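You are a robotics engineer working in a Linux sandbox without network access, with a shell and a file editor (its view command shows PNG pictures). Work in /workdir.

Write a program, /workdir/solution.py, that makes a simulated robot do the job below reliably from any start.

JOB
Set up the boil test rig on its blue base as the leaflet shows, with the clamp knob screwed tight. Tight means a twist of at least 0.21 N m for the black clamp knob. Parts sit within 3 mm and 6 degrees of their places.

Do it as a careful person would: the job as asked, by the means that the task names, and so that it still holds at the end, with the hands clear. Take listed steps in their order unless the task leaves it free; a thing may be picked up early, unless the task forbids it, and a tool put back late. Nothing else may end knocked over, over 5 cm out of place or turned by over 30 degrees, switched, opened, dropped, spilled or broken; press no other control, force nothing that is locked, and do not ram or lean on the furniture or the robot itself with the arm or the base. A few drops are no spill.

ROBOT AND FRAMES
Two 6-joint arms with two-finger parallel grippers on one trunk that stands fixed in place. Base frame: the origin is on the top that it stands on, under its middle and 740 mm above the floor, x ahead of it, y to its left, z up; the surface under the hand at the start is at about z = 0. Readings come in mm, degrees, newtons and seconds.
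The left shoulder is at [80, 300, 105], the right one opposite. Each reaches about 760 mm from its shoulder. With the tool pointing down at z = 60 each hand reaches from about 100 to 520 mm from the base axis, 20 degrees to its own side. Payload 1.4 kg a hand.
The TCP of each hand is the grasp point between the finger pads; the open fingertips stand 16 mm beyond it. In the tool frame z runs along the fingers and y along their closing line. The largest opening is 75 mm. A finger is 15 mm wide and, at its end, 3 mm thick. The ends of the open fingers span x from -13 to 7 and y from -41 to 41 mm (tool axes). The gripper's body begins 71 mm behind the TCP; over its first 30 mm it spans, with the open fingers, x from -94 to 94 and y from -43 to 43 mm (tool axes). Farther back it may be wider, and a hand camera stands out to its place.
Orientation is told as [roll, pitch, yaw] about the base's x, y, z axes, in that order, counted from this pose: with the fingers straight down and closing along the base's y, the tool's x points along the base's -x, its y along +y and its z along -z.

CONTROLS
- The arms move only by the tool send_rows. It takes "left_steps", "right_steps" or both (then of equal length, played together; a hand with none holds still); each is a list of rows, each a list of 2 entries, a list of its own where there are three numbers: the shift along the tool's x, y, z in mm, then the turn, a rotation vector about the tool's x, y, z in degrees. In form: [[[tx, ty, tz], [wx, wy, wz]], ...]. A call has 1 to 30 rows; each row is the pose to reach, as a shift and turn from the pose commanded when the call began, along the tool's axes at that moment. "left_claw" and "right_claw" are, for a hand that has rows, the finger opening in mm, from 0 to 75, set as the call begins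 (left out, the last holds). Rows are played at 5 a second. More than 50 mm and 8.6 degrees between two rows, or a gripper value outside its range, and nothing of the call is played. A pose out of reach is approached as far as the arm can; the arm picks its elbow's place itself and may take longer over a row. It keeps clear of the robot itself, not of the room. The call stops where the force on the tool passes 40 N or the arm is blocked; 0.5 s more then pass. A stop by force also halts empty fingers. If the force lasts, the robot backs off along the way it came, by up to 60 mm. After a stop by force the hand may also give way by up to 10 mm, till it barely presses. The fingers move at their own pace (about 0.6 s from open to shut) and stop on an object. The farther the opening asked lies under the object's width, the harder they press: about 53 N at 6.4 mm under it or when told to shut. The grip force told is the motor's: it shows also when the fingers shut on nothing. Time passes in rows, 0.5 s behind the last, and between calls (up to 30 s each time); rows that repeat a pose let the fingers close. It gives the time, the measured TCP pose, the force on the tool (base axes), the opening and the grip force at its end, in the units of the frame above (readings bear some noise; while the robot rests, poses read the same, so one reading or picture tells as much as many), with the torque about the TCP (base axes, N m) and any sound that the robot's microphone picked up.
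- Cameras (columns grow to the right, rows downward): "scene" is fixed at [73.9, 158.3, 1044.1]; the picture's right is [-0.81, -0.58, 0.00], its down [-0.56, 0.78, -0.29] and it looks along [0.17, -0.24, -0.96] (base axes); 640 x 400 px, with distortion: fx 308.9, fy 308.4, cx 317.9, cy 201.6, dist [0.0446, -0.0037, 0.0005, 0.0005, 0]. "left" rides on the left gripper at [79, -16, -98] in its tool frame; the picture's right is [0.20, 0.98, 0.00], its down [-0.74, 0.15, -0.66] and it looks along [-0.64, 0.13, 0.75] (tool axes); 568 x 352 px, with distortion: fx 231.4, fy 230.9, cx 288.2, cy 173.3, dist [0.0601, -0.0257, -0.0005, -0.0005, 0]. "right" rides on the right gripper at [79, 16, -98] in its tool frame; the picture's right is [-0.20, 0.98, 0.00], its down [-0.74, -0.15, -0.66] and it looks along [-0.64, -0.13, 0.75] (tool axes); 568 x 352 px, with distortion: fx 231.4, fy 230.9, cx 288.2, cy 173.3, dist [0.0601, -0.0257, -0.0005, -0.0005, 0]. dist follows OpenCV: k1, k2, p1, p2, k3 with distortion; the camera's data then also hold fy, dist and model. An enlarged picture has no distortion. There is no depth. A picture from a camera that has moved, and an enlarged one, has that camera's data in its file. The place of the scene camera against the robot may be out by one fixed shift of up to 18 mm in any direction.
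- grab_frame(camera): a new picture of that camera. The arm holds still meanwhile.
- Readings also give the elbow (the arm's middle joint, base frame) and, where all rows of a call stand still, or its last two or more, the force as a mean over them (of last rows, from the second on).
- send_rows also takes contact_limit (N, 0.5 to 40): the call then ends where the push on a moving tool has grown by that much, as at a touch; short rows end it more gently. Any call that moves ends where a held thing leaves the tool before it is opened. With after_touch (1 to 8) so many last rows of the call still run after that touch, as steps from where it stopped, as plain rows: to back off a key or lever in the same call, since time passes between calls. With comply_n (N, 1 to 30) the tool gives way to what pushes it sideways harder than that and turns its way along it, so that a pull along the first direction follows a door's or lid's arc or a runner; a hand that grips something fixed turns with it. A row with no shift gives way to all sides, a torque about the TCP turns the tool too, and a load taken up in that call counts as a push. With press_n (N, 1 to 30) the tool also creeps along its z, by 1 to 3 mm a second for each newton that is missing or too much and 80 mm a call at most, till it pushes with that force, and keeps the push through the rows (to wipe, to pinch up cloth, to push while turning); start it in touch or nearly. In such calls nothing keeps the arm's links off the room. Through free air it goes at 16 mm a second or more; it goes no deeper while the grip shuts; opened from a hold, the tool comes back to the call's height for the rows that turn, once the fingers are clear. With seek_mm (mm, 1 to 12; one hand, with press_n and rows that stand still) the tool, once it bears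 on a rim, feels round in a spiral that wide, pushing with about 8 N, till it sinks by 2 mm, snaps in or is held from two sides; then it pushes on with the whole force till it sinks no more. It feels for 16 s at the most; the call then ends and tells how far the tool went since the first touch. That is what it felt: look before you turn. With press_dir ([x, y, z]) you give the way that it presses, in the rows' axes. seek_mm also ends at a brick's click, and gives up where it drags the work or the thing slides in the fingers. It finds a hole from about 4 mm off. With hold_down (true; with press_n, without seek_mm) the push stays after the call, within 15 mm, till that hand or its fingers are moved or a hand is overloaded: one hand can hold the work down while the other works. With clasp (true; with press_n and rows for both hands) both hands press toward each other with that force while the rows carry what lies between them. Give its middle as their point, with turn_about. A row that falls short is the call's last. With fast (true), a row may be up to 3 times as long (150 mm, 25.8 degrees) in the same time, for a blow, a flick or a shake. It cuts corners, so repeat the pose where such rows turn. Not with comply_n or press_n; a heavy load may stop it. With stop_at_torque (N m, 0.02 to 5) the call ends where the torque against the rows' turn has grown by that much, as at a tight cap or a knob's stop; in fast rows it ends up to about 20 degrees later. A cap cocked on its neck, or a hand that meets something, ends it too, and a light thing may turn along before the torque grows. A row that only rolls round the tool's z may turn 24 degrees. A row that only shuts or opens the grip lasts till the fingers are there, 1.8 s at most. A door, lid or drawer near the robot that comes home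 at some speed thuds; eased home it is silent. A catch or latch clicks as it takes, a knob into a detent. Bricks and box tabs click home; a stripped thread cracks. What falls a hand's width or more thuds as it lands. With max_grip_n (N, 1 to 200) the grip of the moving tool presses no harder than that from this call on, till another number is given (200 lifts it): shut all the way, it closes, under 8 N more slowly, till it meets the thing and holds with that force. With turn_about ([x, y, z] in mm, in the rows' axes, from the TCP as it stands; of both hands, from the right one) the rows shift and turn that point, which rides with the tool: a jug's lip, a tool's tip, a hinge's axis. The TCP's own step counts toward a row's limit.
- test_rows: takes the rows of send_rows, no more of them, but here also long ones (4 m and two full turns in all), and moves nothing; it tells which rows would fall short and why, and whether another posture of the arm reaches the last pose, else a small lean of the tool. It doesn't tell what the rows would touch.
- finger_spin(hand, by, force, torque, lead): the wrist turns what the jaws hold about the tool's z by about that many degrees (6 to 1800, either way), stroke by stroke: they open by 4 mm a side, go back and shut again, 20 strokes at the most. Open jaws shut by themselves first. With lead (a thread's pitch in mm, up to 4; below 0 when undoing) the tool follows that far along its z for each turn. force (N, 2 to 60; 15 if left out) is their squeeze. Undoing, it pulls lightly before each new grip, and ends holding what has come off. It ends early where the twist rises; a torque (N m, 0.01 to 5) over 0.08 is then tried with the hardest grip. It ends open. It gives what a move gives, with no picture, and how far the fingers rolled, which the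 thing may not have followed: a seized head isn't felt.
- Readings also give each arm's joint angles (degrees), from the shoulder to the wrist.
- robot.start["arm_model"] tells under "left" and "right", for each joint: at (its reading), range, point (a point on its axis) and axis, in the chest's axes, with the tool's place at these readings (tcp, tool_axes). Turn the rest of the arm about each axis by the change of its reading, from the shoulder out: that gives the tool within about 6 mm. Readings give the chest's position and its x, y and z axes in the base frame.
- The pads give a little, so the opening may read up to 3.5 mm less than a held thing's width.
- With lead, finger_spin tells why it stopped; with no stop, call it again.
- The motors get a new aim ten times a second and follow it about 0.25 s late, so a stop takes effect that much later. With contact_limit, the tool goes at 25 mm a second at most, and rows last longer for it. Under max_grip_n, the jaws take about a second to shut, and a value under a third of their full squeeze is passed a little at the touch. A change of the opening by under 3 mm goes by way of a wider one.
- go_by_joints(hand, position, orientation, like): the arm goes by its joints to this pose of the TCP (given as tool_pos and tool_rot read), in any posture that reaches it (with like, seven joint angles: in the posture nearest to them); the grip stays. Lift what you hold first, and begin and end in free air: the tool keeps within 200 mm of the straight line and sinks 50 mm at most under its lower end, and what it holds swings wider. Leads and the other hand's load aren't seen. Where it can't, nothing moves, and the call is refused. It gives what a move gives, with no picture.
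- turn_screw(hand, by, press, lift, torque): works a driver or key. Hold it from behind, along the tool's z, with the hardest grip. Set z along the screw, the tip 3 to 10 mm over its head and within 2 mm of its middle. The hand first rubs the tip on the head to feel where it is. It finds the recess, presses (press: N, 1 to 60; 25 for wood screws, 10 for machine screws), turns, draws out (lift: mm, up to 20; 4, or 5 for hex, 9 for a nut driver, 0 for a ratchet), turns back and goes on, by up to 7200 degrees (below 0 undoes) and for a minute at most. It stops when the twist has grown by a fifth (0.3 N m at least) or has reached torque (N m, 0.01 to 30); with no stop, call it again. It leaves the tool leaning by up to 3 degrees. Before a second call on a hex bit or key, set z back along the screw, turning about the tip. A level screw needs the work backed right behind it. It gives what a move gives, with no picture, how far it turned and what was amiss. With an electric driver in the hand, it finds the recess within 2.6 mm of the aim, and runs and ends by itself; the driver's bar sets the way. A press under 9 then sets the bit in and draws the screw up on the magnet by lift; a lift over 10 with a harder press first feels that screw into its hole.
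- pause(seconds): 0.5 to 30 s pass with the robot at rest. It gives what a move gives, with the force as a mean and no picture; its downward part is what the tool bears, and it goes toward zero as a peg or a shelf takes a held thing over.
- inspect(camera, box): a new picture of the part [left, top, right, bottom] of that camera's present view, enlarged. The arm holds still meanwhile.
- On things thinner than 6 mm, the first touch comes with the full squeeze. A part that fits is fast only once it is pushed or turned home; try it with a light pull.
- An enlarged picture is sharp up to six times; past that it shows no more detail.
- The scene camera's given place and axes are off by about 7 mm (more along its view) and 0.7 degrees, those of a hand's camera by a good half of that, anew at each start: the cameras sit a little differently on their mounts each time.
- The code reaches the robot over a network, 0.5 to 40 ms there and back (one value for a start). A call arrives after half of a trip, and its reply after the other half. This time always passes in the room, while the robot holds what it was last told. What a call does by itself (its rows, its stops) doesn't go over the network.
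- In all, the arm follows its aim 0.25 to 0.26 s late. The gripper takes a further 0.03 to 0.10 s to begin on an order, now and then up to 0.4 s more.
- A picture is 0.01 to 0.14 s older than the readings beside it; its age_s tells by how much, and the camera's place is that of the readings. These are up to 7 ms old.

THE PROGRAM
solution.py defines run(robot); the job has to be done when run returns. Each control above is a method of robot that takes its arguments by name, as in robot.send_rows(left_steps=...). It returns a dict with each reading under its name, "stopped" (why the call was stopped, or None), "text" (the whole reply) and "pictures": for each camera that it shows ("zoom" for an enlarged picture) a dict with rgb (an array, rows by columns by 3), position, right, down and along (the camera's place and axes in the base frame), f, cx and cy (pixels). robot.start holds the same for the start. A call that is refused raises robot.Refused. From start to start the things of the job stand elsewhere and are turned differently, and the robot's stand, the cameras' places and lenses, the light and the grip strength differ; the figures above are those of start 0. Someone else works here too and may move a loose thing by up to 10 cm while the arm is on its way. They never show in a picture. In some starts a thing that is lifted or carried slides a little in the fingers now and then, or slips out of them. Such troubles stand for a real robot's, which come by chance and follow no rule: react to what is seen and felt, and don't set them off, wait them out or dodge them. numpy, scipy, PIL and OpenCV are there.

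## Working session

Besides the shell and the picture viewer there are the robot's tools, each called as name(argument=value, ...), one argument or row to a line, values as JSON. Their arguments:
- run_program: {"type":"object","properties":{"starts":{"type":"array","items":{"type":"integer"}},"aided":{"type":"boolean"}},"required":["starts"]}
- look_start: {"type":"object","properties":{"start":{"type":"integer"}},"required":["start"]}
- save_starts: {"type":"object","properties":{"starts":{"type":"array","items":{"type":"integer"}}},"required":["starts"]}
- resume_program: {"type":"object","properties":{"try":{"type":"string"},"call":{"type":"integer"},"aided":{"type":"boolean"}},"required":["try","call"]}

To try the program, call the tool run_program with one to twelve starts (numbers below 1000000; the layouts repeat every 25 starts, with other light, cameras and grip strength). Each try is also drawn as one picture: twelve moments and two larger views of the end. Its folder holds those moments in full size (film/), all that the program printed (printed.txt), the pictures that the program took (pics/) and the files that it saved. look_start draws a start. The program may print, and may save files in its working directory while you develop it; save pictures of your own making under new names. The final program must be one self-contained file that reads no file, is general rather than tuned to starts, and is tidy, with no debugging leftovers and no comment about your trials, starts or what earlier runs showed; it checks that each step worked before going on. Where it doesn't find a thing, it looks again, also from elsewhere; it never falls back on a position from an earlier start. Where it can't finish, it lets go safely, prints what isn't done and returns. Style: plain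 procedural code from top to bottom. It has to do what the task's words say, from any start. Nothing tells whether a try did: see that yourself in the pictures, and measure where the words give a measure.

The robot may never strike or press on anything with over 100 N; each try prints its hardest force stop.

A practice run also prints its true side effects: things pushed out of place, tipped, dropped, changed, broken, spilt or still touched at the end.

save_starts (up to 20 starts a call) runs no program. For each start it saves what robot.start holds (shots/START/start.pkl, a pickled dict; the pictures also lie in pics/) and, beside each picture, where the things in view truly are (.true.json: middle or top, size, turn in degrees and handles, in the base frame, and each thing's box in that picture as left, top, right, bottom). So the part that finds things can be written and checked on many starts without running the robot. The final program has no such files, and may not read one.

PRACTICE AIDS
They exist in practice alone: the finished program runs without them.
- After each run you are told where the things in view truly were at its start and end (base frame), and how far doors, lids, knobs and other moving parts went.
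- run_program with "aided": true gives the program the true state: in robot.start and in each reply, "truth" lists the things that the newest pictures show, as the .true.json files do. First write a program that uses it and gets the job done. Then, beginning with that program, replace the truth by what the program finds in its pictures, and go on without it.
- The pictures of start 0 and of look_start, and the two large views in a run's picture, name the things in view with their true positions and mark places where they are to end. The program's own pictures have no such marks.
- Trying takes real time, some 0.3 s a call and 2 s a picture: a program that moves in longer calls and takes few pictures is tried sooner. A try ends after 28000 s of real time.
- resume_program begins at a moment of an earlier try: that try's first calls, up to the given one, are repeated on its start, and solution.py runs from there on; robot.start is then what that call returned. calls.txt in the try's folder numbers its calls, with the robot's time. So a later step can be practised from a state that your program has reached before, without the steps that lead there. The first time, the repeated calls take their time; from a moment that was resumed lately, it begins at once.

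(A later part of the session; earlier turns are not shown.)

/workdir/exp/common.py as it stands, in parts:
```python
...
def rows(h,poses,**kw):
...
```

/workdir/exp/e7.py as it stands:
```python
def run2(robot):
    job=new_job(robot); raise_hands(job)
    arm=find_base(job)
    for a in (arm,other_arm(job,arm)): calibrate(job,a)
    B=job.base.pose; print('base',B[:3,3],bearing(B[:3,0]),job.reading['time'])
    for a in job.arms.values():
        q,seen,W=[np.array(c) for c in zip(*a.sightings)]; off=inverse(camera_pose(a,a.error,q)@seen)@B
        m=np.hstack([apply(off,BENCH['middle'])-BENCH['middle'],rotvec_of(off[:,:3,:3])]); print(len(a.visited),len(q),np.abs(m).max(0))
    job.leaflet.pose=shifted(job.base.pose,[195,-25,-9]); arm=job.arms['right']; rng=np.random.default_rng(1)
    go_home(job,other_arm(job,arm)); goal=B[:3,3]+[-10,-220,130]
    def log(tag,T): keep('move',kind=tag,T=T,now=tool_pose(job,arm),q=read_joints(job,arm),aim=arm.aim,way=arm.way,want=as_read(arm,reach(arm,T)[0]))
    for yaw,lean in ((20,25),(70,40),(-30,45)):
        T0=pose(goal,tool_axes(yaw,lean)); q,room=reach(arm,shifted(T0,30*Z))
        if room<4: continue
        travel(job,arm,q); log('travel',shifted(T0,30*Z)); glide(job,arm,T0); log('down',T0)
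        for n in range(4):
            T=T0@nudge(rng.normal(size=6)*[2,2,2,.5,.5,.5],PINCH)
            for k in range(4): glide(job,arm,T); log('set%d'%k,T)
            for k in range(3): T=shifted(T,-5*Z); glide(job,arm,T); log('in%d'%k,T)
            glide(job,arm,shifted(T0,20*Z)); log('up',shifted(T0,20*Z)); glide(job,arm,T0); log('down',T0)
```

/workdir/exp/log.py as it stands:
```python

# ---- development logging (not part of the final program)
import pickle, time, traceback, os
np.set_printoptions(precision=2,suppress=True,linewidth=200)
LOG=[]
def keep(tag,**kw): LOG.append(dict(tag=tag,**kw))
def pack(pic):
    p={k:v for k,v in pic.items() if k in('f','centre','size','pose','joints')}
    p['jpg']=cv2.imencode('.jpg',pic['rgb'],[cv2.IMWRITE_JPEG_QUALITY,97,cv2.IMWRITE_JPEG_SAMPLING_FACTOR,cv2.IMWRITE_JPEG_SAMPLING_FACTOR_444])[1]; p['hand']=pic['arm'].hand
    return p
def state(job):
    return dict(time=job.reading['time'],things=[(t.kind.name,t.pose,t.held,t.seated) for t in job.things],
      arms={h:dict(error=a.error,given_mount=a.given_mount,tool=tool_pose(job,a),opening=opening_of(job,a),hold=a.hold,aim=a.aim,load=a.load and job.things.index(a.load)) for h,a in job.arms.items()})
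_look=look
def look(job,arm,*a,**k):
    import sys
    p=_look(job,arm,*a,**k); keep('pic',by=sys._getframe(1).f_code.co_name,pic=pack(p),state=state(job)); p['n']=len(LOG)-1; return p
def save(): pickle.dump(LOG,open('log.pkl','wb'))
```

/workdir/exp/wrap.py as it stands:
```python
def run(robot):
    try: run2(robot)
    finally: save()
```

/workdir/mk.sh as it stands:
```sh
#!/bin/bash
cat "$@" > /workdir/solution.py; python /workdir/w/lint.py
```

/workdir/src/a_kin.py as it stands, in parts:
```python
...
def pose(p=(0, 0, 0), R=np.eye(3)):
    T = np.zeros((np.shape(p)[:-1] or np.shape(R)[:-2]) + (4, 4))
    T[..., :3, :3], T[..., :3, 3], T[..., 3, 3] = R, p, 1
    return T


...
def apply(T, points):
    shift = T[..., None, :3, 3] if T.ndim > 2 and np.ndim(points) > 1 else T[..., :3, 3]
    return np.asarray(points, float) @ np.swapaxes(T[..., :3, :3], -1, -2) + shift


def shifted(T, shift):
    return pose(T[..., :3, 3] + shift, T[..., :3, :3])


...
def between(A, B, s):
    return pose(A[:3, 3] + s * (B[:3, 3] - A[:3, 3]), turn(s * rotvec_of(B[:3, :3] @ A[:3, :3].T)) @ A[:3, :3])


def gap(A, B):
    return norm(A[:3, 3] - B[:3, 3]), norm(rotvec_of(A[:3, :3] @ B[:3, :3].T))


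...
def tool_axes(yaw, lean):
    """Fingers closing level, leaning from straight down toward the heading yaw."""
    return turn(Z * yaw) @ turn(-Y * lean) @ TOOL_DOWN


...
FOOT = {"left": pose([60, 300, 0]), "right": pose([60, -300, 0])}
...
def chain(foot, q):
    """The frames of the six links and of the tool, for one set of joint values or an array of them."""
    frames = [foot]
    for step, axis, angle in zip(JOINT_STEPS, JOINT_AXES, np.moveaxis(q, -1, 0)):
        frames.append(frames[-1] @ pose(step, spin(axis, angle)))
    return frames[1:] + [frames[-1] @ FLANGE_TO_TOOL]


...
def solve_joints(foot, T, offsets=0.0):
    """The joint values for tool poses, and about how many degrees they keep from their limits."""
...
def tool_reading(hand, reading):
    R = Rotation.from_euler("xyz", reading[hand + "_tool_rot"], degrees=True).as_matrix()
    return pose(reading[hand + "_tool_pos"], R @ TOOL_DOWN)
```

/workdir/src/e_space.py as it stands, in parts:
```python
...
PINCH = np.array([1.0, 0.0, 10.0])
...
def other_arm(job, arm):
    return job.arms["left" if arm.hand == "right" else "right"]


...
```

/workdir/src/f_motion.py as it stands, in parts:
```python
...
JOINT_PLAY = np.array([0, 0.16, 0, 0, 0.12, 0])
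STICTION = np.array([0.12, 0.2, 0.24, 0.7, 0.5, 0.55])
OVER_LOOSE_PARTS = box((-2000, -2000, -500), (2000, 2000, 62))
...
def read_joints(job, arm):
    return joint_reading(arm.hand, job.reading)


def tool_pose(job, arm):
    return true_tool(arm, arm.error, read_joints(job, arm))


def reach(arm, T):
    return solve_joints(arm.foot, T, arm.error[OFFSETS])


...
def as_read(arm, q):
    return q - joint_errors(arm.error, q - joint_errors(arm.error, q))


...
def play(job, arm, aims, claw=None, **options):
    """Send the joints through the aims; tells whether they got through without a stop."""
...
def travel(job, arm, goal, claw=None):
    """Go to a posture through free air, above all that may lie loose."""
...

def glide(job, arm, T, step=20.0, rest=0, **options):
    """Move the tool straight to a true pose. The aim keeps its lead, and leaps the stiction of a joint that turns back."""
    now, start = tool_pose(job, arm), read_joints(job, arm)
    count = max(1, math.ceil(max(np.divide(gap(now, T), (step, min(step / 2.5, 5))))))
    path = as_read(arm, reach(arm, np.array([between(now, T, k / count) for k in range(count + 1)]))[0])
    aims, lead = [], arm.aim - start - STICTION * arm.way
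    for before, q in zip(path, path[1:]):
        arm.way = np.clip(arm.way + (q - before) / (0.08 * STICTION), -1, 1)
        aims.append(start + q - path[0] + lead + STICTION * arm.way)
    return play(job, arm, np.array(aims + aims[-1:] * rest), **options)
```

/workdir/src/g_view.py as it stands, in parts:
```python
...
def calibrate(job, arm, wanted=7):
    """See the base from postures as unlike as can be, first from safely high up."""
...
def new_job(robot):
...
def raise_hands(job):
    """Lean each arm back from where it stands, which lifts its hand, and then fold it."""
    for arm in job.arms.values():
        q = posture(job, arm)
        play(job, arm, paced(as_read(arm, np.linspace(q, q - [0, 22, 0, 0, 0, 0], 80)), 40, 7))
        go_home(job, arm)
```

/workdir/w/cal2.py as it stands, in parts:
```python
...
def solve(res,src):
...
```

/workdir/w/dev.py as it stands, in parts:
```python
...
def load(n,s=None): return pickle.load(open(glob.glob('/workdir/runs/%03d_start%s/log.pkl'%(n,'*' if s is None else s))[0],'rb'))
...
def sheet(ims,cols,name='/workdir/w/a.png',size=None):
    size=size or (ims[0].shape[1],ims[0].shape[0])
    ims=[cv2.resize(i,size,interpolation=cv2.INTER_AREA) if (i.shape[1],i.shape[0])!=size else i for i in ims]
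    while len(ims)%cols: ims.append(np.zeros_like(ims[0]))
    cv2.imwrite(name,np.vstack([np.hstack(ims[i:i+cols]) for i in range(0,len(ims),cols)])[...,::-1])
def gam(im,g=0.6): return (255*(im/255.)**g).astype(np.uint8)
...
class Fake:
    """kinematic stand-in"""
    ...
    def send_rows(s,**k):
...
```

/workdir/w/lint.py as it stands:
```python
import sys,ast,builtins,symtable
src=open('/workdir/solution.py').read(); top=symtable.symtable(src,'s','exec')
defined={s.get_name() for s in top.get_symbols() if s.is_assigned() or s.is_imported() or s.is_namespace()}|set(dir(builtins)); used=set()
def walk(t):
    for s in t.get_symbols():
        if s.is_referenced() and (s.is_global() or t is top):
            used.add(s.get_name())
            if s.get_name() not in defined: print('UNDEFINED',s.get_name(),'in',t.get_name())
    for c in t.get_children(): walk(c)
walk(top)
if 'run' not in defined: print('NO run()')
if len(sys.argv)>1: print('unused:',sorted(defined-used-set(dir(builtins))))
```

```bash
cd /workdir/w && cat > t7.py <<'E'
exec(open('dev.py').read())
for s in (16,12,2):
    M=[e for e in load(14,s) if e['tag']=='move']; out={}
    for e in M:
        d=apply(e['now'],PINCH)-apply(e['T'],PINCH); out.setdefault(e['kind'],[]).append([np.hypot(*d[:2]),abs(d[2]),gap(e['now'],e['T'])[1]])
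    print(s,*['%s %s/%s'%(k,np.mean(v,0).round(1),np.max(v,0)[0].round(1)) for k,v in out.items()],sep='\n  ')
M=[e for e in load(14,16) if e['tag']=='move']; prev=None
for e in M[:21]:
    print('%-6s'%e['kind'],'want',(e['want']-prev['q']) if prev else '','err',e['q']-e['want'],'lead',e['aim']-e['q'],e['way'].round(1)); prev=e
E
python t7.py
```

```text
16
  travel [2.2 1.3 0.9]/2.9
  down [3.2 0.7 0.7]/4.5
  set0 [2.2 0.8 0.4]/3.6
  set1 [1.6 0.9 0.3]/2.9
  set2 [1.2 0.8 0.3]/2.7
  set3 [1.3 0.9 0.4]/2.0
  in0 [1.  0.6 0.3]/1.7
  in1 [0.8 0.5 0.3]/1.7
  in2 [0.9 0.9 0.4]/1.8
  up [2.1 0.7 0.4]/3.1
12
  travel [2.5 1.1 1. ]/2.9
  down [4.2 1.  0.8]/6.3
  set0 [2.3 0.8 0.4]/5.4
  set1 [1.6 1.  0.4]/3.1
  set2 [1.5 0.9 0.3]/3.0
  set3 [1.2 0.9 0.2]/2.2
  in0 [1.6 0.9 0.4]/2.4
  in1 [1.2 0.9 0.3]/1.8
  in2 [0.8 0.7 0.3]/1.4
  up [3.2 0.9 0.6]/5.4
2
  travel [2.2 1.  1. ]/2.5
  down [3.  1.  0.8]/4.7
  set0 [1.7 0.9 0.4]/3.3
  set1 [1.4 1.  0.4]/2.9
  set2 [1.8 1.1 0.5]/4.0
  set3 [1.2 0.5 0.3]/1.9
  in0 [1.2 0.7 0.3]/2.3
  in1 [1.1 0.8 0.3]/2.1
  in2 [1.  0.6 0.3]/1.7
  up [2.2 1.1 0.7]/3.8
travel want  err [-0.17  0.12 -0.01  0.35 -0.54  0.29] lead [ 0.17 -0.12  0.01 -0.35  0.54 -0.29] [-1. -1.  1. -1.  1. -1.]
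down   want [ 0.25 -1.26  7.6  -6.82  0.57 -0.22] err [ 0.35  0.16 -0.4   1.02  0.03  0.02] lead [ 0.07 -0.28  0.4  -1.37  0.5  -0.31] [ 1. -1.  1. -1.  1. -1.]
set0   want [-0.46  0.22  0.25 -0.73 -0.69  0.07] err [-0.14 -0.22  0.45 -0.87  0.19  0.03] lead [-0.03  0.34 -0.04 -0.49 -0.69  0.56] [-1.   1.   1.  -1.  -1.   0.6]
set1   want [ 0.14  0.22 -0.45  0.87 -0.19 -0.03] err [ 0.16  0.28 -0.25  0.03 -0.21  0.03] lead [ 0.05  0.06 -0.27  0.88 -0.48  0.17] [ 1.  1. -1.  1. -1. -0.]
set2   want [-0.16 -0.28  0.25 -0.03  0.21 -0.03] err [-0.24 -0.02 -0.05  0.33 -0.11 -0.07] lead [ 0.05 -0.32  0.26  0.21  0.63 -0.12] [-1.  -1.   1.   0.5  1.  -0.7]
set3   want [ 0.24  0.02  0.05 -0.33  0.11  0.07] err [ 0.26 -0.12  0.15  0.03  0.29  0.13] lead [ 0.03  0.03  0.12 -0.88  0.34  0.64] [ 1.   0.2  1.  -1.   1.   0.9]
in0    want [-0.25  0.    1.06 -1.12 -0.29 -0.12] err [ 0.05 -0.   -0.06 -0.28  0.09  0.12] lead [-0.26  0.09  0.18 -0.6  -0.75 -0.54] [-1.   0.5  1.  -1.  -1.  -1. ]
in1    want [-0.03 -0.09  1.26 -0.83 -0.08 -0.1 ] err [-0.07 -0.31  0.14  0.03  0.08  0.1 ] lead [-0.19  0.11  0.03 -0.63 -0.83 -0.64] [-1. -1.  1. -1. -1. -1.]
in2    want [ 0.08  0.24  1.04 -1.14 -0.07 -0.09] err [-0.08  0.36 -0.14  0.04 -0.53 -0.21] lead [ 0.13  0.15  0.17 -0.66 -0.3  -0.43] [ 1.  1.  1. -1. -1. -1.]
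up     want [ 0.1   0.22 -8.3   7.31  1.15  0.03] err [ 0.    0.08  0.1  -0.71 -0.05 -0.13] lead [ 0.13  0.07 -0.41  1.45  0.75  0.14] [ 1.   1.  -1.   1.   1.  -0.2]
down   want [ 0.05 -0.76  4.9  -3.62  0.07  0.18] err [ 0.15 -0.54  0.3   0.72  0.43  0.22] lead [-0.01  0.21 -0.23 -0.67  0.31  0.59] [ 1. -1.  1. -1.  1.  1.]
set0   want [ 0.28  0.79 -0.41 -0.88 -0.11  0.45] err [-0.28  0.71 -0.79  0.08 -0.39 -0.15] lead [ 0.27 -0.1   0.08 -0.76 -0.29  0.74] [ 1.  1. -1. -1. -1.  1.]
set1   want [ 0.28 -0.71  0.79 -0.08  0.39  0.15] err [ 0.12 -0.29  0.51 -0.32 -0.09  0.05] lead [ 0.16 -0.21  0.05 -0.44  0.8   0.69] [ 1. -1.  1. -1.  1.  1.]
set2   want [-0.12  0.29 -0.51  0.32  0.09 -0.05] err [-0.18  0.01 -0.09  0.08  0.31  0.05] lead [ 0.1   0.18 -0.34  0.87  0.5   0.06] [-1.   1.  -1.   1.   1.  -0.1]
set3   want [ 0.18 -0.01  0.09 -0.08 -0.31 -0.05] err [ 0.12  0.01  0.11  0.28 -0.09  0.05] lead [ 0.22  0.02  0.03 -0.48 -0.41 -0.5 ] [ 1.   0.3  1.  -0.5 -1.  -1. ]
in0    want [-0.1  -0.13  1.1  -1.38  0.1  -0.03] err [-0.2  -0.07 -0.2   0.08 -0.   -0.17] lead [ 0.18 -0.16  0.23 -0.9   0.59 -0.34] [-1. -1.  1. -1.  1. -1.]
in1    want [ 0.21 -0.02  1.4  -1.18  0.01  0.18] err [ 0.19 -0.08  0.1  -0.22  0.09  0.12] lead [ 0.23 -0.09  0.13 -0.68  0.5   0.64] [ 1. -1.  1. -1.  1.  1.]
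in2    want [-0.17  0.    1.08 -0.89 -0.09 -0.11] err [-0.03 -0.2   0.12 -0.21 -0.11  0.11] lead [ 0.02  0.15  0.01 -0.47 -0.39 -0.57] [-1.  -0.8  1.  -1.  -1.  -1. ]
up     want [-0.5   0.92 -8.6   8.01 -0.25 -0.87] err [ 0.2   0.38 -0.3  -0.41  0.05 -0.03] lead [-0.18  0.14 -0.17  1.34 -0.44 -0.53] [-1.  1. -1.  1. -1. -1.]
down   want [-0.15 -1.06  5.3  -3.92 -0.03  0.08] err [-0.15 -0.24  0.3   0.62 -0.17  0.12] lead [-0.03 -0.02  0.   -0.68 -0.28  0.41] [-1.  -1.   1.  -1.  -1.   0.9]
set0   want [ 0.38  0.48 -0.79 -0.39  0.57 -0.06] err [ 0.22  0.52 -0.51 -0.11  0.33  0.06] lead [-0.01 -0.15  0.04 -0.57  0.39 -0.34] [ 1.   1.  -1.  -1.   1.  -0.3]
```

```bash
cd /workdir/w && cat > t7.py <<'E'
exec(open('dev.py').read())
for s in (16,12,2):
    M=[e for e in load(14,s) if e['tag']=='move']; Q=np.array([e['q'] for e in M]); A=np.array([e['aim'] for e in M]); K=np.array([e['kind'] for e in M])[1:]
    dq=np.diff(Q,axis=0); da=np.diff(A,axis=0); lead=(A-Q)[1:]; ok=K!='travel'; print(s)
    for j in range(6):
        o=[]
        for lo,hi in ((0,.11),(.11,.35),(.35,1),(1,3),(3,99)):
            for sg in (1,-1):
                m=ok&(abs(dq[:,j])>=lo)&(abs(dq[:,j])<hi)&(da[:,j]*sg>0)
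                o.append('%5.2f/%.2f(%2d)'%(lead[m,j].mean(),lead[m,j].std(),m.sum()) if m.sum()>1 else ' '*14)
        print(j,*o)
E
python t7.py
```

```text
16
0  0.14/0.12(20) -0.07/0.14(11)  0.10/0.10(18) -0.04/0.13(21)  0.11/0.12(20)  0.08/0.13(16)  0.02/0.05( 2)  0.04/0.17( 3)                              
1  0.16/0.11( 8) -0.15/0.18( 7)  0.19/0.15(10) -0.13/0.15(17)  0.13/0.11(22) -0.07/0.14(30)  0.06/0.15( 9) -0.08/0.17( 8)                              
2  0.18/0.03( 3)                 0.07/0.10( 8) -0.49/0.07( 3)  0.09/0.13(22) -0.22/0.19(14)  0.07/0.12(28) -0.14/0.20( 5)  0.13/0.17(15) -0.33/0.12(12)
3  0.69/0.30( 4) -0.45/0.28( 3)  0.66/0.07( 5) -0.23/0.39( 8)  0.80/0.13(10) -0.52/0.15(22)                -0.62/0.17(37)  1.33/0.17(12) -0.86/0.25(10)
4  0.64/0.19(25) -0.48/0.17(17)  0.59/0.18(17) -0.50/0.20(20)  0.56/0.16(14) -0.43/0.15(17)                                                            
5  0.49/0.28(10) -0.38/0.25(16)  0.58/0.17(22) -0.37/0.22(18)  0.53/0.20(21) -0.44/0.16(21)  0.44/0.08( 2)                                             
12
0  0.05/0.19( 9) -0.21/0.12( 8)  0.11/0.19(13) -0.03/0.27(14)  0.11/0.24(12) -0.02/0.17(15)                -0.17/0.55( 2)                              
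1  0.08/0.28( 4) -0.16/0.23( 7)  0.17/0.19( 6) -0.17/0.21( 3)  0.02/0.24(20) -0.05/0.22(19)  0.05/0.16( 5) -0.11/0.20(10)                              
2  0.27/0.21( 6)                 0.01/0.18( 4) -0.45/0.10( 3)  0.13/0.24(12) -0.04/0.05( 5)  0.16/0.21(20)  0.00/0.26( 5)  0.14/0.11(10) -0.42/0.18( 8)
3  0.40/0.47( 4)                 0.77/0.34( 8) -0.85/0.03( 2)  0.65/0.18( 7) -0.86/0.27(14)                -0.94/0.22(26)  1.43/0.26( 8) -1.12/0.26( 4)
4  0.24/0.44(17) -0.48/0.15(13)  0.48/0.34(12) -0.58/0.21( 9)  0.66/0.26(10) -0.61/0.27(12)                                                            
5  0.53/0.31(15) -0.23/0.42(22)  0.59/0.12( 6) -0.43/0.19( 8)  0.77/0.26( 8) -0.65/0.15(10)  0.97/0.29( 3) -0.62/0.30( 2)                              
2
0  0.04/0.15(13) -0.23/0.14(12) -0.12/0.16(20) -0.23/0.14(21) -0.08/0.13(19) -0.16/0.14(25)                                                            
1  0.19/0.17(17) -0.15/0.19(19)  0.16/0.18(21) -0.08/0.16(17)  0.15/0.17(14) -0.06/0.18(18)  0.30/0.04( 3) -0.35/0.09( 2)                              
2  0.04/0.09( 8) -0.38/0.17( 4)  0.15/0.18( 7) -0.39/0.06( 4)  0.14/0.16(22) -0.16/0.19( 9)  0.05/0.23(25) -0.25/0.18( 5)  0.13/0.21(15) -0.41/0.19(12)
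3  0.47/0.48( 5)                 0.17/0.33( 6) -0.64/0.10( 5)  0.59/0.19(15) -0.68/0.17(22)                -0.68/0.25(34)  1.31/0.21(12) -1.05/0.30(12)
4  0.16/0.37(23) -0.58/0.28(16)  0.45/0.23(15) -0.67/0.26(12)  0.36/0.18(21) -0.55/0.23(22)                -0.48/0.09( 2)                              
5  0.24/0.32(24) -0.68/0.37(27)  0.42/0.17(17) -0.64/0.32(13)  0.30/0.29(13) -0.80/0.24(15)  0.34/0.07( 2)                                             
```

```bash
cd /workdir && cat > exp/e8.py <<'E'
def run2(robot):
    job=new_job(robot); raise_hands(job); arm=job.arms['right']
    travel(job,arm,np.array([0.,-5,0,60,0,0])); C=chain(FOOT['right'],arm.aim)[-1]; S=[C]
    def go(tag,d,n=1,rest=0,**k):
        C=S[0]; rows=[[(C[:3,:3].T@np.array(d)*(i+1)/n).tolist(),[0,0,0]] for i in range(n)]; rows+=rows[-1:]*rest
        t=job.reading['time']; job.reading=robot.send_rows(right_steps=rows,**k); S[0]=shifted(C,d)
        keep('move',kind=tag,aim=S[0],q=read_joints(job,arm),T=tool_reading('right',job.reading),dt=job.reading['time']-t,F=job.reading['right_wrist_force'])
    for i in range(10): go('zero',[0,0,0.])
    for i in range(6): go('zero4',[0,0,0.],4)
    for i in range(20): go('z-.3',[0,0,-.3])
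    for i in range(10): go('z-2',[0,0,-2.])
    for i in range(10): go('z-2 slow',[0,0,-2.],6)
    for i in range(10): go('z-2 rest',[0,0,-2.],1,4)
    for i in range(10): go('z+2 cl',[0,0,2.],1,contact_limit=30)
    for i in range(10): go('y+2',[0,2.,0],1)
    for i in range(10): go('y-6',[0,-6.,0],1)
E
./mk.sh src/[a-g]_*.py exp/log.py exp/wrap.py exp/e8.py
```

```text
(no output)
```

run_program(
  starts=[16],
)

```text
start 16: the program ran to its end; ended at 102 s after 101 calls; force stops 0; side effects: none; picture: runs/015_start16/film.png
truly, at the start (base frame, mm): round heat tile middle [294.0, 382.0, 12.0], turned -82.0 degrees; brass test burner middle [402.0, 402.0, 11.0], turned 50.0 degrees; white wick roll middle [573.0, 262.0, 15.0], turned -167.0 degrees; copper simmer ring middle [140.0, 161.0, 6.0], turned 154.0 degrees; black spacer middle [155.0, -346.0, 30.0], turned -84.0 degrees; black spacer middle [304.0, -449.0, 12.0], turned -177.0 degrees; red pot ring middle [481.0, -434.0, 15.0], turned 140.0 degrees; small test pot middle [176.0, 269.0, 30.0], turned -171.0 degrees; cork lid middle [111.0, 2.0, 9.0], turned -7.0 degrees; orange probe bung middle [277.0, -532.0, 9.0], turned -143.0 degrees; green probe arm middle [390.0, -198.0, 19.0], turned 173.0 degrees; dial thermometer middle [178.0, -254.0, 30.0], turned 120.0 degrees; draft screen middle [425.0, 155.0, 54.0], turned -90.0 degrees; draft screen middle [425.0, 280.0, 54.0], turned -90.0 degrees; blue rig base middle [314.0, -20.0, 102.0], turned -90.0 degrees; boil test rig board middle [344.0, -20.0, 25.0], turned -90.0 degrees
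truly, at the end (base frame, mm): round heat tile middle [294.0, 382.0, 12.0], turned -82.0 degrees; brass test burner middle [402.0, 402.0, 11.0], turned 50.0 degrees; white wick roll middle [573.0, 262.0, 15.0], turned -167.0 degrees; copper simmer ring middle [140.0, 161.0, 6.0], turned 154.0 degrees; black spacer middle [304.0, -449.0, 12.0], turned -177.0 degrees; red pot ring middle [481.0, -434.0, 15.0], turned 140.0 degrees; small test pot middle [176.0, 269.0, 30.0], turned -171.0 degrees; cork lid middle [111.0, 2.0, 9.0], turned -7.0 degrees; orange probe bung middle [277.0, -532.0, 9.0], turned -143.0 degrees; green probe arm middle [390.0, -198.0, 19.0], turned 173.0 degrees; dial thermometer middle [178.0, -254.0, 30.0], turned 120.0 degrees; draft screen middle [425.0, 155.0, 54.0], turned -90.0 degrees; draft screen middle [425.0, 280.0, 54.0], turned -90.0 degrees; black clamp knob middle [256.0, -319.0, 20.0], turned -117.0 degrees; blue rig base middle [314.0, -20.0, 102.0], turned -90.0 degrees; boil test rig board middle [344.0, -20.0, 25.0], turned -90.0 degrees
```

```bash
cd /workdir/w && cat > t7.py <<'E'
exec(open('dev.py').read())
M=[e for e in load(15,16) if e['tag']=='move']; out={}
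for e in M:
    w=lambda T:apply(T,[-44,0,-166.3])-0*Z
    qa=solve_joints(FOOT['right'],e['aim'])[0]
    out.setdefault(e['kind'],[]).append(np.r_[chain(FOOT['right'],e['q'])[3][:3,3]-chain(FOOT['right'],qa)[3][:3,3],e['T'][:3,3]-e['aim'][:3,3],e['dt']])
for k,v in out.items():
    v=np.array(v); print(k,'dt',v[:,6].mean().round(2))
    for i in range(3): print('   w','xyz'[i],*['%4.1f'%x for x in v[:,i]],'| tcp',*['%4.1f'%x for x in v[:10,3+i]])
E
python t7.py
```

```text
zero dt 0.74
   w x -0.8 -0.8 -0.8 -0.8 -0.8 -0.8 -0.8 -0.8 -0.8 -0.3 | tcp -2.3 -2.3 -2.2 -2.2 -2.2 -2.1 -2.1 -2.1 -2.0 -2.0
   w y -0.4 -0.4 -0.4 -0.4 -0.4 -0.4 -0.4 -0.4 -0.4 -0.4 | tcp -1.1 -1.1 -1.1 -1.1 -1.1 -1.1 -1.1 -1.1 -1.1 -1.1
   w z  0.3  0.3  0.3  0.3  0.3  0.3  0.3  0.3  0.3  0.3 | tcp -0.9 -0.8 -0.8 -0.7 -0.7 -0.6 -0.6 -0.6 -0.5 -0.5
zero4 dt 1.33
   w x -0.3 -0.3 -0.3 -0.3 -0.3 -0.3 | tcp -2.0 -1.9 -1.9 -1.8 -1.8 -1.7
   w y -0.4 -0.4 -0.4 -0.4 -0.4 -0.4 | tcp -0.9 -0.9 -0.9 -0.9 -0.9 -0.8
   w z  0.3  0.3  0.3  0.3  0.3  0.3 | tcp -0.4 -0.4 -0.4 -0.3 -0.3 -0.3
z-.3 dt 0.73
   w x -0.3 -0.3 -0.3 -0.3 -0.3 -0.3 -0.3 -0.0 -0.0  0.2  0.2  0.2  0.4  0.7  0.4  0.4  0.4  0.5  0.5  0.9 | tcp -1.7 -1.7 -1.8 -1.8 -2.0 -2.0 -2.0 -1.9 -1.8 -1.8
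   w y -0.4 -0.4 -0.4 -0.4 -0.4 -0.4 -0.4 -0.4 -0.4 -0.8 -0.4 -0.4 -0.4 -0.4 -0.4 -0.4 -0.4 -0.4 -0.4 -0.4 | tcp -0.8 -0.8 -0.7 -0.7 -0.5 -0.5 -0.5 -0.4 -0.4 -0.9
   w z  0.6  0.9  1.2  1.5  0.5  0.8  1.1  0.6  0.9  0.3  0.6  0.9  0.8  0.3  0.1  0.4  0.7  0.6  0.9 -0.0 | tcp  0.0  0.3  0.6  0.8 -0.6 -0.3 -0.1 -0.7 -0.4 -1.0
z-2 dt 0.74
   w x  0.5  0.2  0.4 -0.2 -0.0  0.1  0.4 -0.1 -0.3 -0.1 | tcp -2.5 -2.7 -1.9 -2.5 -2.6 -2.4 -2.4 -2.8 -2.5 -2.6
   w y -0.4 -0.4 -0.4 -0.8 -0.8 -0.4  0.0 -0.4 -0.4  0.0 | tcp -0.8 -0.3 -0.8 -1.0 -1.0 -0.7 -0.3 -0.8 -0.5 -0.3
   w z  0.2  0.4  0.3  0.9  0.8  0.6 -0.0  0.2  1.3  0.7 | tcp -0.8 -1.0 -0.7 -0.4 -0.7 -0.7 -1.2 -0.6 -0.2 -0.9
z-2 slow dt 1.73
   w x -0.0 -0.5  0.0  0.4 -0.1 -0.1 -0.3  0.0 -0.1  0.2 | tcp -2.3 -2.7 -2.5 -2.1 -2.3 -2.9 -2.8 -2.2 -2.2 -2.0
   w y -0.4 -0.4  0.0 -0.4 -0.4 -0.4 -0.4 -0.4 -0.8 -0.4 | tcp -0.6 -0.8 -0.3 -0.5 -0.9 -0.6 -0.3 -0.6 -1.2 -0.6
   w z  0.5  0.2  0.1  0.3  0.5 -0.2  0.5  0.8  1.0  1.2 | tcp -0.4 -1.2 -0.9 -0.6 -0.5 -1.2 -1.0 -0.7  0.0  0.4
z-2 rest dt 1.53
   w x -0.2  0.0 -0.5 -0.7 -0.6 -0.2 -0.0 -0.8 -0.6 -0.4 | tcp -2.5 -2.4 -2.9 -3.0 -2.8 -2.5 -2.5 -3.0 -2.7 -2.5
   w y -0.4 -0.4 -0.4 -0.4 -0.8 -0.4 -0.4 -0.4 -0.8 -0.4 | tcp -0.9 -0.4 -0.7 -0.8 -0.8 -0.4 -0.5 -0.8 -0.8 -0.4
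   w z  0.1  0.3 -0.4 -0.2  0.4 -0.2  0.1  0.2  0.4  0.2 | tcp -1.3 -0.6 -1.3 -1.7 -0.9 -1.2 -0.9 -1.1 -0.5 -0.3
z+2 cl dt 0.73
   w x -0.5 -0.7 -0.9 -0.7 -1.0 -1.1 -1.4 -1.7 -1.6 -1.9 | tcp -1.9 -0.2  0.1  1.0  1.0  0.4  0.4  0.1  0.6  0.0
   w y  0.0  0.0 -0.4 -0.4 -0.4 -0.4 -0.4 -0.8 -0.8 -0.8 | tcp  0.0 -0.1 -0.6 -0.8 -0.8 -0.6 -0.7 -0.8 -1.3 -0.8
   w z -0.4 -0.2 -0.9 -0.2 -0.1 -0.7 -0.6 -0.8 -0.1 -0.4 | tcp -1.3  0.0 -0.5  0.8  1.1  0.1  0.0 -0.4  1.0  0.5
y+2 dt 0.74
   w x -2.0 -1.6 -1.1 -1.7 -1.2 -1.3 -1.4 -1.5 -1.7 -1.8 | tcp -0.1  0.4  0.4  0.4  0.4  0.5  0.2  0.3  0.0  0.0
   w y -1.3 -0.5 -1.0 -0.3 -1.1 -0.8 -0.9 -0.5 -1.4 -1.1 | tcp -1.4  0.0 -0.4  1.0  0.3  0.7  0.6  1.0  0.2  0.4
   w z  0.0  0.5  0.2  0.5  0.2  0.1  0.1  0.1  0.6  0.5 | tcp  0.9  1.2  1.0  1.1  1.1  1.0  0.9  0.7  1.3  1.1
y-6 dt 0.73
   w x -1.5 -1.2 -1.1 -0.6 -0.8 -1.1 -1.1 -1.2 -1.5 -1.9 | tcp  0.1  0.5  0.4  0.5  0.1  0.5  0.1  0.0  0.3 -0.5
   w y -0.1 -0.3 -0.1  0.1 -0.5  0.1  0.3  0.0  0.6  0.4 | tcp  0.7 -0.8 -0.8 -0.3 -1.2 -0.4 -0.5 -0.6 -0.1 -0.4
   w z  0.6  0.6  0.6  0.2  0.2  0.2  0.2 -0.2  0.7  0.3 | tcp  1.3  1.1  1.2  1.1  0.9  0.9  1.1  0.9  1.2  1.0
```

```bash
cd /workdir && cat > exp/e8.py <<'E'
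def run2(robot):
    job=new_job(robot); raise_hands(job); arm=job.arms['right']
    travel(job,arm,np.array([0.,-5,0,60,20,10]))
    def go(tag,d,n=1,**k):
        play(job,arm,np.array([arm.aim+np.array(d)*(i+1)/n for i in range(n)]),**k); keep('move',kind=tag,aim=arm.aim,q=read_joints(job,arm),T=tool_reading('right',job.reading))
    for j,a in ((3,2.),(4,1.5),(5,1.5),(0,.5),(1,.6),(2,.8)):
        for i in range(10): go('j%d'%j,np.eye(6)[j]*a*(-1)**i)
    for i in range(10): go('j3 slow',np.eye(6)[3]*2*(-1)**i,4)
    for i in range(10): go('j3 on',np.eye(6)[3]*.3)
    for i in range(10): go('j4 on',np.eye(6)[4]*.3)
E
./mk.sh src/[a-g]_*.py exp/log.py exp/wrap.py exp/e8.py
```

```text
(no output)
```

run_program(
  starts=[16],
)

```text
start 16: the program ran to its end; ended at 83 s after 95 calls; force stops 0; side effects: none; picture: runs/016_start16/film.png
truly, at the start (base frame, mm): round heat tile middle [294.0, 382.0, 12.0], turned -82.0 degrees; brass test burner middle [402.0, 402.0, 11.0], turned 50.0 degrees; white wick roll middle [573.0, 262.0, 15.0], turned -167.0 degrees; copper simmer ring middle [140.0, 161.0, 6.0], turned 154.0 degrees; black spacer middle [155.0, -346.0, 30.0], turned -84.0 degrees; black spacer middle [304.0, -449.0, 12.0], turned -177.0 degrees; red pot ring middle [481.0, -434.0, 15.0], turned 140.0 degrees; small test pot middle [176.0, 269.0, 30.0], turned -171.0 degrees; cork lid middle [111.0, 2.0, 9.0], turned -7.0 degrees; orange probe bung middle [277.0, -532.0, 9.0], turned -143.0 degrees; green probe arm middle [390.0, -198.0, 19.0], turned 173.0 degrees; dial thermometer middle [178.0, -254.0, 30.0], turned 120.0 degrees; draft screen middle [425.0, 155.0, 54.0], turned -90.0 degrees; draft screen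 middle [425.0, 280.0, 54.0], turned -90.0 degrees; blue rig base middle [314.0, -20.0, 102.0], turned -90.0 degrees; boil test rig board middle [344.0, -20.0, 25.0], turned -90.0 degrees
truly, at the end (base frame, mm): round heat tile middle [294.0, 382.0, 12.0], turned -82.0 degrees; brass test burner middle [402.0, 402.0, 11.0], turned 50.0 degrees; white wick roll middle [573.0, 262.0, 15.0], turned -167.0 degrees; copper simmer ring middle [140.0, 161.0, 6.0], turned 154.0 degrees; black spacer middle [304.0, -449.0, 12.0], turned -177.0 degrees; red pot ring middle [481.0, -434.0, 15.0], turned 140.0 degrees; small test pot middle [176.0, 269.0, 30.0], turned -171.0 degrees; cork lid middle [111.0, 2.0, 9.0], turned -7.0 degrees; orange probe bung middle [277.0, -532.0, 9.0], turned -143.0 degrees; green probe arm middle [390.0, -198.0, 19.0], turned 173.0 degrees; dial thermometer middle [178.0, -254.0, 30.0], turned 120.0 degrees; draft screen middle [425.0, 155.0, 54.0], turned -90.0 degrees; draft screen middle [425.0, 280.0, 54.0], turned -90.0 degrees; black clamp knob middle [256.0, -319.0, 20.0], turned -117.0 degrees; blue rig base middle [314.0, -20.0, 102.0], turned -90.0 degrees; boil test rig board middle [344.0, -20.0, 25.0], turned -90.0 degrees
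```

```bash
cd /workdir/w && cat > t7.py <<'E'
exec(open('dev.py').read())
M=[e for e in load(16,16) if e['tag']=='move']; out={}
for e in M: out.setdefault(e['kind'],[]).append(e['aim']-solve_joints(FOOT['right'],e['T'])[0])
for k,v in out.items():
    v=np.array(v); j=int(k[1]); print(k,'lead',*['%5.2f'%x for x in v[:,j]],'| others alt',(v[::2].mean(0)-v[1::2].mean(0)),'sd',v[::2].std(0))
E
python t7.py
```

```text
j3 lead  1.00 -0.89  0.83 -0.71  0.81 -0.86  0.69 -0.60  0.76 -1.02 | others alt [-0.03  0.05 -0.08  1.64  0.02  0.02] sd [0.05 0.07 0.08 0.1  0.04 0.03]
j4 lead  0.90 -0.58  0.62 -0.63  0.95 -0.51  0.62 -0.52  0.86 -0.55 | others alt [ 0.01 -0.01  0.    0.    1.35  0.03] sd [0.05 0.03 0.07 0.12 0.14 0.03]
j5 lead  0.79 -0.55  0.51 -0.88  0.49 -0.46  0.60 -0.55  0.67 -0.77 | others alt [-0.04 -0.02  0.01 -0.03 -0.04  1.26] sd [0.09 0.04 0.17 0.07 0.07 0.11]
j0 lead -0.11  0.00  0.13 -0.06  0.09  0.00  0.11  0.09  0.17  0.03 | others alt [ 0.07  0.02 -0.11  0.   -0.04 -0.1 ] sd [0.1  0.07 0.18 0.04 0.05 0.14]
j1 lead  0.45 -0.06  0.48  0.05  0.30  0.35  0.75  0.03  0.54 -0.02 | others alt [-0.01  0.43 -0.16  0.04 -0.   -0.  ] sd [0.07 0.14 0.1  0.06 0.03 0.04]
j2 lead -0.04 -0.25 -0.39 -0.61 -0.02 -0.77 -0.46 -0.58 -0.11 -0.82 | others alt [ 0.04  0.    0.4  -0.03 -0.02 -0.04] sd [0.09 0.1  0.19 0.07 0.06 0.02]
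j3 slow lead  0.84 -0.62  0.90 -0.89  0.98 -0.89  0.50 -0.91  0.60 -0.51 | others alt [-0.1   0.11 -0.32  1.53 -0.02 -0.01] sd [0.08 0.05 0.13 0.18 0.05 0.06]
j3 on lead  0.03  0.40  0.57  0.45  0.64  0.73  0.87  0.96  0.48  0.58 | others alt [-0.05 -0.01 -0.02 -0.11 -0.01 -0.01] sd [0.08 0.02 0.11 0.28 0.04 0.03]
j4 on lead  0.18  0.50  0.76  0.81  0.91  0.84  0.86  0.98  0.97  0.81 | others alt [-0.06  0.01 -0.04 -0.01 -0.05 -0.02] sd [0.07 0.04 0.09 0.06 0.29 0.03]
```

```bash
cd /workdir && python - <<'E'
p='src/f_motion.py'; s=open(p).read()
s=s[:s.index("def glide(")]+'''def glide(job, arm, T, step=20.0, point=PINCH, rest=0, **options):
    """Move the tool straight to a true pose.

    The aim keeps its lead and leaps the stiction of a joint that turns back. A wrist joint that would turn back
    by only a little stays put, and the three big joints bring the point to its place instead.
    """
    now = tool_pose(job, arm)
    count = max(1, math.ceil(max(np.divide(gap(now, T), (step, min(step / 2.5, 5))))))
    path = reach(arm, np.array([between(now, T, k / count) for k in range(count + 1)]))[0]
    move = path[-1] - path[0]
    spared = np.where((move * arm.way <= 0) & (np.abs(move) < 1.1 * STICTION) & (np.arange(6) > 2), -move, 0)
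    slopes = (apply(chain(arm.foot, path[-1] + 0.01 * np.eye(6))[-1], point) - apply(T, point)).T / 0.01
    spared[:3] = -np.linalg.solve(slopes[:, :3], slopes @ spared)
    aims, aim = [], arm.aim
    for change in np.diff(as_read(arm, path), axis=0) + spared / count:
        way = np.clip(arm.way + change / (0.5 * STICTION), -1, 1)
        aim, arm.way = aim + change + STICTION * (way - arm.way), way
        aims.append(aim)
    return play(job, arm, np.array(aims + aims[-1:] * rest), **options)
'''
s=s.replace("STICTION = np.array([0.12, 0.2, 0.24, 0.7, 0.5, 0.55])","STICTION = np.array([0.05, 0.12, 0.14, 0.65, 0.5, 0.5])")
open(p,'w').write(s)
s=open('exp/e7.py').read()
s=s.replace("    for a in (arm,other_arm(job,arm)): calibrate(job,a)\n","    calibrate(job,job.arms['right'],3)\n")
a=s.index("    for a in job.arms.values():"); b=s.index("    job.leaflet.pose")
s=s[:a]+s[b:]
s=s.replace("calibrate(job,job.arms['right'],3)","calibrate(job,job.arms['right'],4)")
s=s.replace("""            for k in range(4): glide(job,arm,T); log('set%d'%k,T)
            for k in range(3): T=shifted(T,-5*Z); glide(job,arm,T); log('in%d'%k,T)
            glide(job,arm,shifted(T0,20*Z)); log('up',shifted(T0,20*Z)); glide(job,arm,T0); log('down',T0)""",
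"""            for k in range(5): T=shifted(T,-Z*2*(n%2)); glide(job,arm,between(tool_pose(job,arm),T,.85 if k else 1)); log('set%d%d'%(n%2,k),T)
            for k in range(2): T=shifted(T,-5*Z); glide(job,arm,T,2.5); log('in%d%d'%(n%2,k),T)
            glide(job,arm,shifted(T0,20*Z)); log('up',shifted(T0,20*Z)); glide(job,arm,T0,10,rest=1); log('down',T0)""").replace("range(4):\n","range(6):\n")
open('exp/e7.py','w').write(s)
E
./mk.sh src/[a-g]_*.py exp/log.py exp/wrap.py exp/e7.py; cd w; cat > t7.py <<'E'
exec(open('dev.py').read())
job=new_job(Fake(16)); raise_hands(job); job.base.pose=pose([314,-20,9]); arm=job.arms['right']
T0=pose([304,-240,139],tool_axes(20,25)); travel(job,arm,reach(arm,shifted(T0,30*Z))[0]); glide(job,arm,T0); print(gap(tool_pose(job,arm),T0))
E
python t7.py
```

```text
(0.9819626975303308, 0.11088955276496763)
```

run_program(
  starts=[16,2],
)

```text
start 16: the program ran to its end; ended at 207 s after 189 calls; force stops 0; side effects: none; picture: runs/017_start16/film.png
truly, at the start (base frame, mm): round heat tile middle [294.0, 382.0, 12.0], turned -82.0 degrees; brass test burner middle [402.0, 402.0, 11.0], turned 50.0 degrees; white wick roll middle [573.0, 262.0, 15.0], turned -167.0 degrees; copper simmer ring middle [140.0, 161.0, 6.0], turned 154.0 degrees; black spacer middle [155.0, -346.0, 30.0], turned -84.0 degrees; black spacer middle [304.0, -449.0, 12.0], turned -177.0 degrees; red pot ring middle [481.0, -434.0, 15.0], turned 140.0 degrees; small test pot middle [176.0, 269.0, 30.0], turned -171.0 degrees; cork lid middle [111.0, 2.0, 9.0], turned -7.0 degrees; orange probe bung middle [277.0, -532.0, 9.0], turned -143.0 degrees; green probe arm middle [390.0, -198.0, 19.0], turned 173.0 degrees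; dial thermometer middle [178.0, -254.0, 30.0], turned 120.0 degrees; draft screen middle [425.0, 155.0, 54.0], turned -90.0 degrees; draft screen middle [425.0, 280.0, 54.0], turned -90.0 degrees; blue rig base middle [314.0, -20.0, 102.0], turned -90.0 degrees; boil test rig board middle [344.0, -20.0, 25.0], turned -90.0 degrees
truly, at the end (base frame, mm): round heat tile middle [294.0, 382.0, 12.0], turned -82.0 degrees; brass test burner middle [402.0, 402.0, 11.0], turned 50.0 degrees; white wick roll middle [573.0, 262.0, 15.0], turned -167.0 degrees; copper simmer ring middle [140.0, 161.0, 6.0], turned 154.0 degrees; black spacer middle [155.0, -346.0, 30.0], turned -84.0 degrees; black spacer middle [304.0, -449.0, 12.0], turned -177.0 degrees; red pot ring middle [481.0, -434.0, 15.0], turned 140.0 degrees; small test pot middle [176.0, 269.0, 30.0], turned -171.0 degrees; cork lid middle [111.0, 2.0, 9.0], turned -7.0 degrees; orange probe bung middle [277.0, -532.0, 9.0], turned -143.0 degrees; green probe arm middle [390.0, -198.0, 19.0], turned 173.0 degrees; draft screen middle [425.0, 155.0, 54.0], turned -90.0 degrees; draft screen middle [425.0, 280.0, 54.0], turned -90.0 degrees; black clamp knob middle [256.0, -319.0, 20.0], turned -117.0 degrees; blue rig base middle [314.0, -20.0, 102.0], turned -90.0 degrees; boil test rig board middle [344.0, -20.0, 25.0], turned -90.0 degrees
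base [313.84 -19.58   9.  ] 0.2903238176449244 42.1

start 2: the program ran to its end; ended at 198 s after 188 calls; force stops 0; side effects: none; picture: runs/017_start2/film.png
truly, at the start (base frame, mm): round heat tile middle [359.0, 419.0, 16.0], turned 87.0 degrees; brass test burner middle [374.0, 350.0, 20.0], turned -108.0 degrees; white wick roll middle [520.0, 316.0, 11.0], turned 90.0 degrees; copper simmer ring middle [399.0, -78.0, 15.0], turned -82.0 degrees; black spacer middle [268.0, -282.0, 39.0], turned -163.0 degrees; red pot ring middle [39.0, -140.0, 10.0], turned 6.0 degrees; small test pot middle [130.0, 162.0, 25.0], turned -16.0 degrees; cork lid middle [361.0, 511.0, 9.0], turned -54.0 degrees; orange probe bung middle [199.0, 8.0, 18.0], turned 139.0 degrees; green probe arm middle [470.0, -257.0, 19.0], turned -89.0 degrees; dial thermometer middle [180.0, -67.0, 21.0], turned -147.0 degrees; draft screen middle [425.0, 255.0, 54.0], turned -90.0 degrees; draft screen middle [425.0, 380.0, 54.0], turned -90.0 degrees; black clamp knob middle [216.0, -361.0, 11.0], turned 31.0 degrees; boil test rig board middle [344.0, 80.0, 25.0], turned -90.0 degrees; blue rig base middle [314.0, 80.0, 102.0], turned -90.0 degrees
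truly, at the end (base frame, mm): round heat tile middle [359.0, 419.0, 16.0], turned 87.0 degrees; brass test burner middle [374.0, 350.0, 20.0], turned -108.0 degrees; white wick roll middle [520.0, 316.0, 11.0], turned 90.0 degrees; copper simmer ring middle [399.0, -78.0, 15.0], turned -82.0 degrees; black spacer middle [318.0, -261.0, 39.0], turned -28.0 degrees; black spacer middle [268.0, -282.0, 39.0], turned -163.0 degrees; red pot ring middle [39.0, -140.0, 10.0], turned 6.0 degrees; small test pot middle [130.0, 162.0, 25.0], turned -16.0 degrees; cork lid middle [361.0, 511.0, 9.0], turned -54.0 degrees; orange probe bung middle [199.0, 8.0, 18.0], turned 139.0 degrees; green probe arm middle [470.0, -257.0, 19.0], turned -89.0 degrees; dial thermometer middle [180.0, -67.0, 21.0], turned -147.0 degrees; draft screen middle [425.0, 255.0, 54.0], turned -90.0 degrees; draft screen middle [425.0, 380.0, 54.0], turned -90.0 degrees; black clamp knob middle [216.0, -361.0, 11.0], turned 31.0 degrees; blue rig base middle [314.0, 80.0, 102.0], turned -90.0 degrees
base [312.24  83.49   9.  ] 0.32489241569574273 33.2
```

```bash
cd /workdir/w && cat > t7.py <<'E'
exec(open('dev.py').read())
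out={}
for s in (16,2):
    M=[e for e in load(17,s) if e['tag']=='move']
    for e in M:
        d=apply(e['now'],PINCH)-apply(e['T'],PINCH); out.setdefault(e['kind'],[]).append([np.hypot(*d[:2]),abs(d[2]),gap(e['now'],e['T'])[1]])
print(*['%s %s max %s  P(<.8) %.2f'%(k,np.mean(v,0).round(1),np.max(v,0).round(1),np.mean(np.array(v)[:,0]<.8)) for k,v in sorted(out.items())],sep='\n')
E
python t7.py
```

```text
down [1.5 0.7 0.6] max [3.8 1.8 1.1]  P(<.8) 0.10
in00 [1.3 0.7 0.6] max [2.3 2.  1.2]  P(<.8) 0.22
in01 [0.8 0.6 0.6] max [1.8 1.3 0.9]  P(<.8) 0.61
in10 [0.8 0.6 0.5] max [1.8 1.6 1. ]  P(<.8) 0.50
in11 [0.6 0.6 0.5] max [1.5 1.3 0.9]  P(<.8) 0.72
set00 [1.1 0.5 0.5] max [2.8 1.4 1.2]  P(<.8) 0.44
set01 [1.1 0.5 0.7] max [2.1 1.2 1.4]  P(<.8) 0.33
set02 [0.9 0.4 0.7] max [1.7 0.8 1.3]  P(<.8) 0.50
set03 [0.9 0.4 0.8] max [2.3 1.2 1.2]  P(<.8) 0.56
set04 [0.7 0.5 0.8] max [2.1 1.3 1.2]  P(<.8) 0.61
set10 [0.8 0.6 0.4] max [1.4 1.3 0.9]  P(<.8) 0.56
set11 [0.6 0.5 0.4] max [1.4 1.1 0.9]  P(<.8) 0.67
set12 [0.7 0.8 0.5] max [1.5 2.1 1. ]  P(<.8) 0.61
set13 [0.7 0.4 0.5] max [2.4 1.4 1.1]  P(<.8) 0.72
set14 [0.8 0.6 0.5] max [1.5 1.3 1. ]  P(<.8) 0.56
travel [1.6 1.1 1. ] max [2.3 2.2 1.4]  P(<.8) 0.00
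up [1.4 0.7 0.5] max [3.5 1.9 1. ]  P(<.8) 0.36
```

```bash
cd /workdir
cd w && cat > t7.py <<'E'
exec(open('dev.py').read())
ims=[]
for s in (9,12):
    L=[e for e in load(10,s) if e['tag']=='pic' and e['by']=='run2']
    ims+=[gam(cv2.imdecode(L[k]['pic']['jpg'],1),.9) for k in ((1,4,9,12) if s==9 else (3,7,10,13))]
sheet(ims,2)
E
python t7.py
```

```text
(no output)
```

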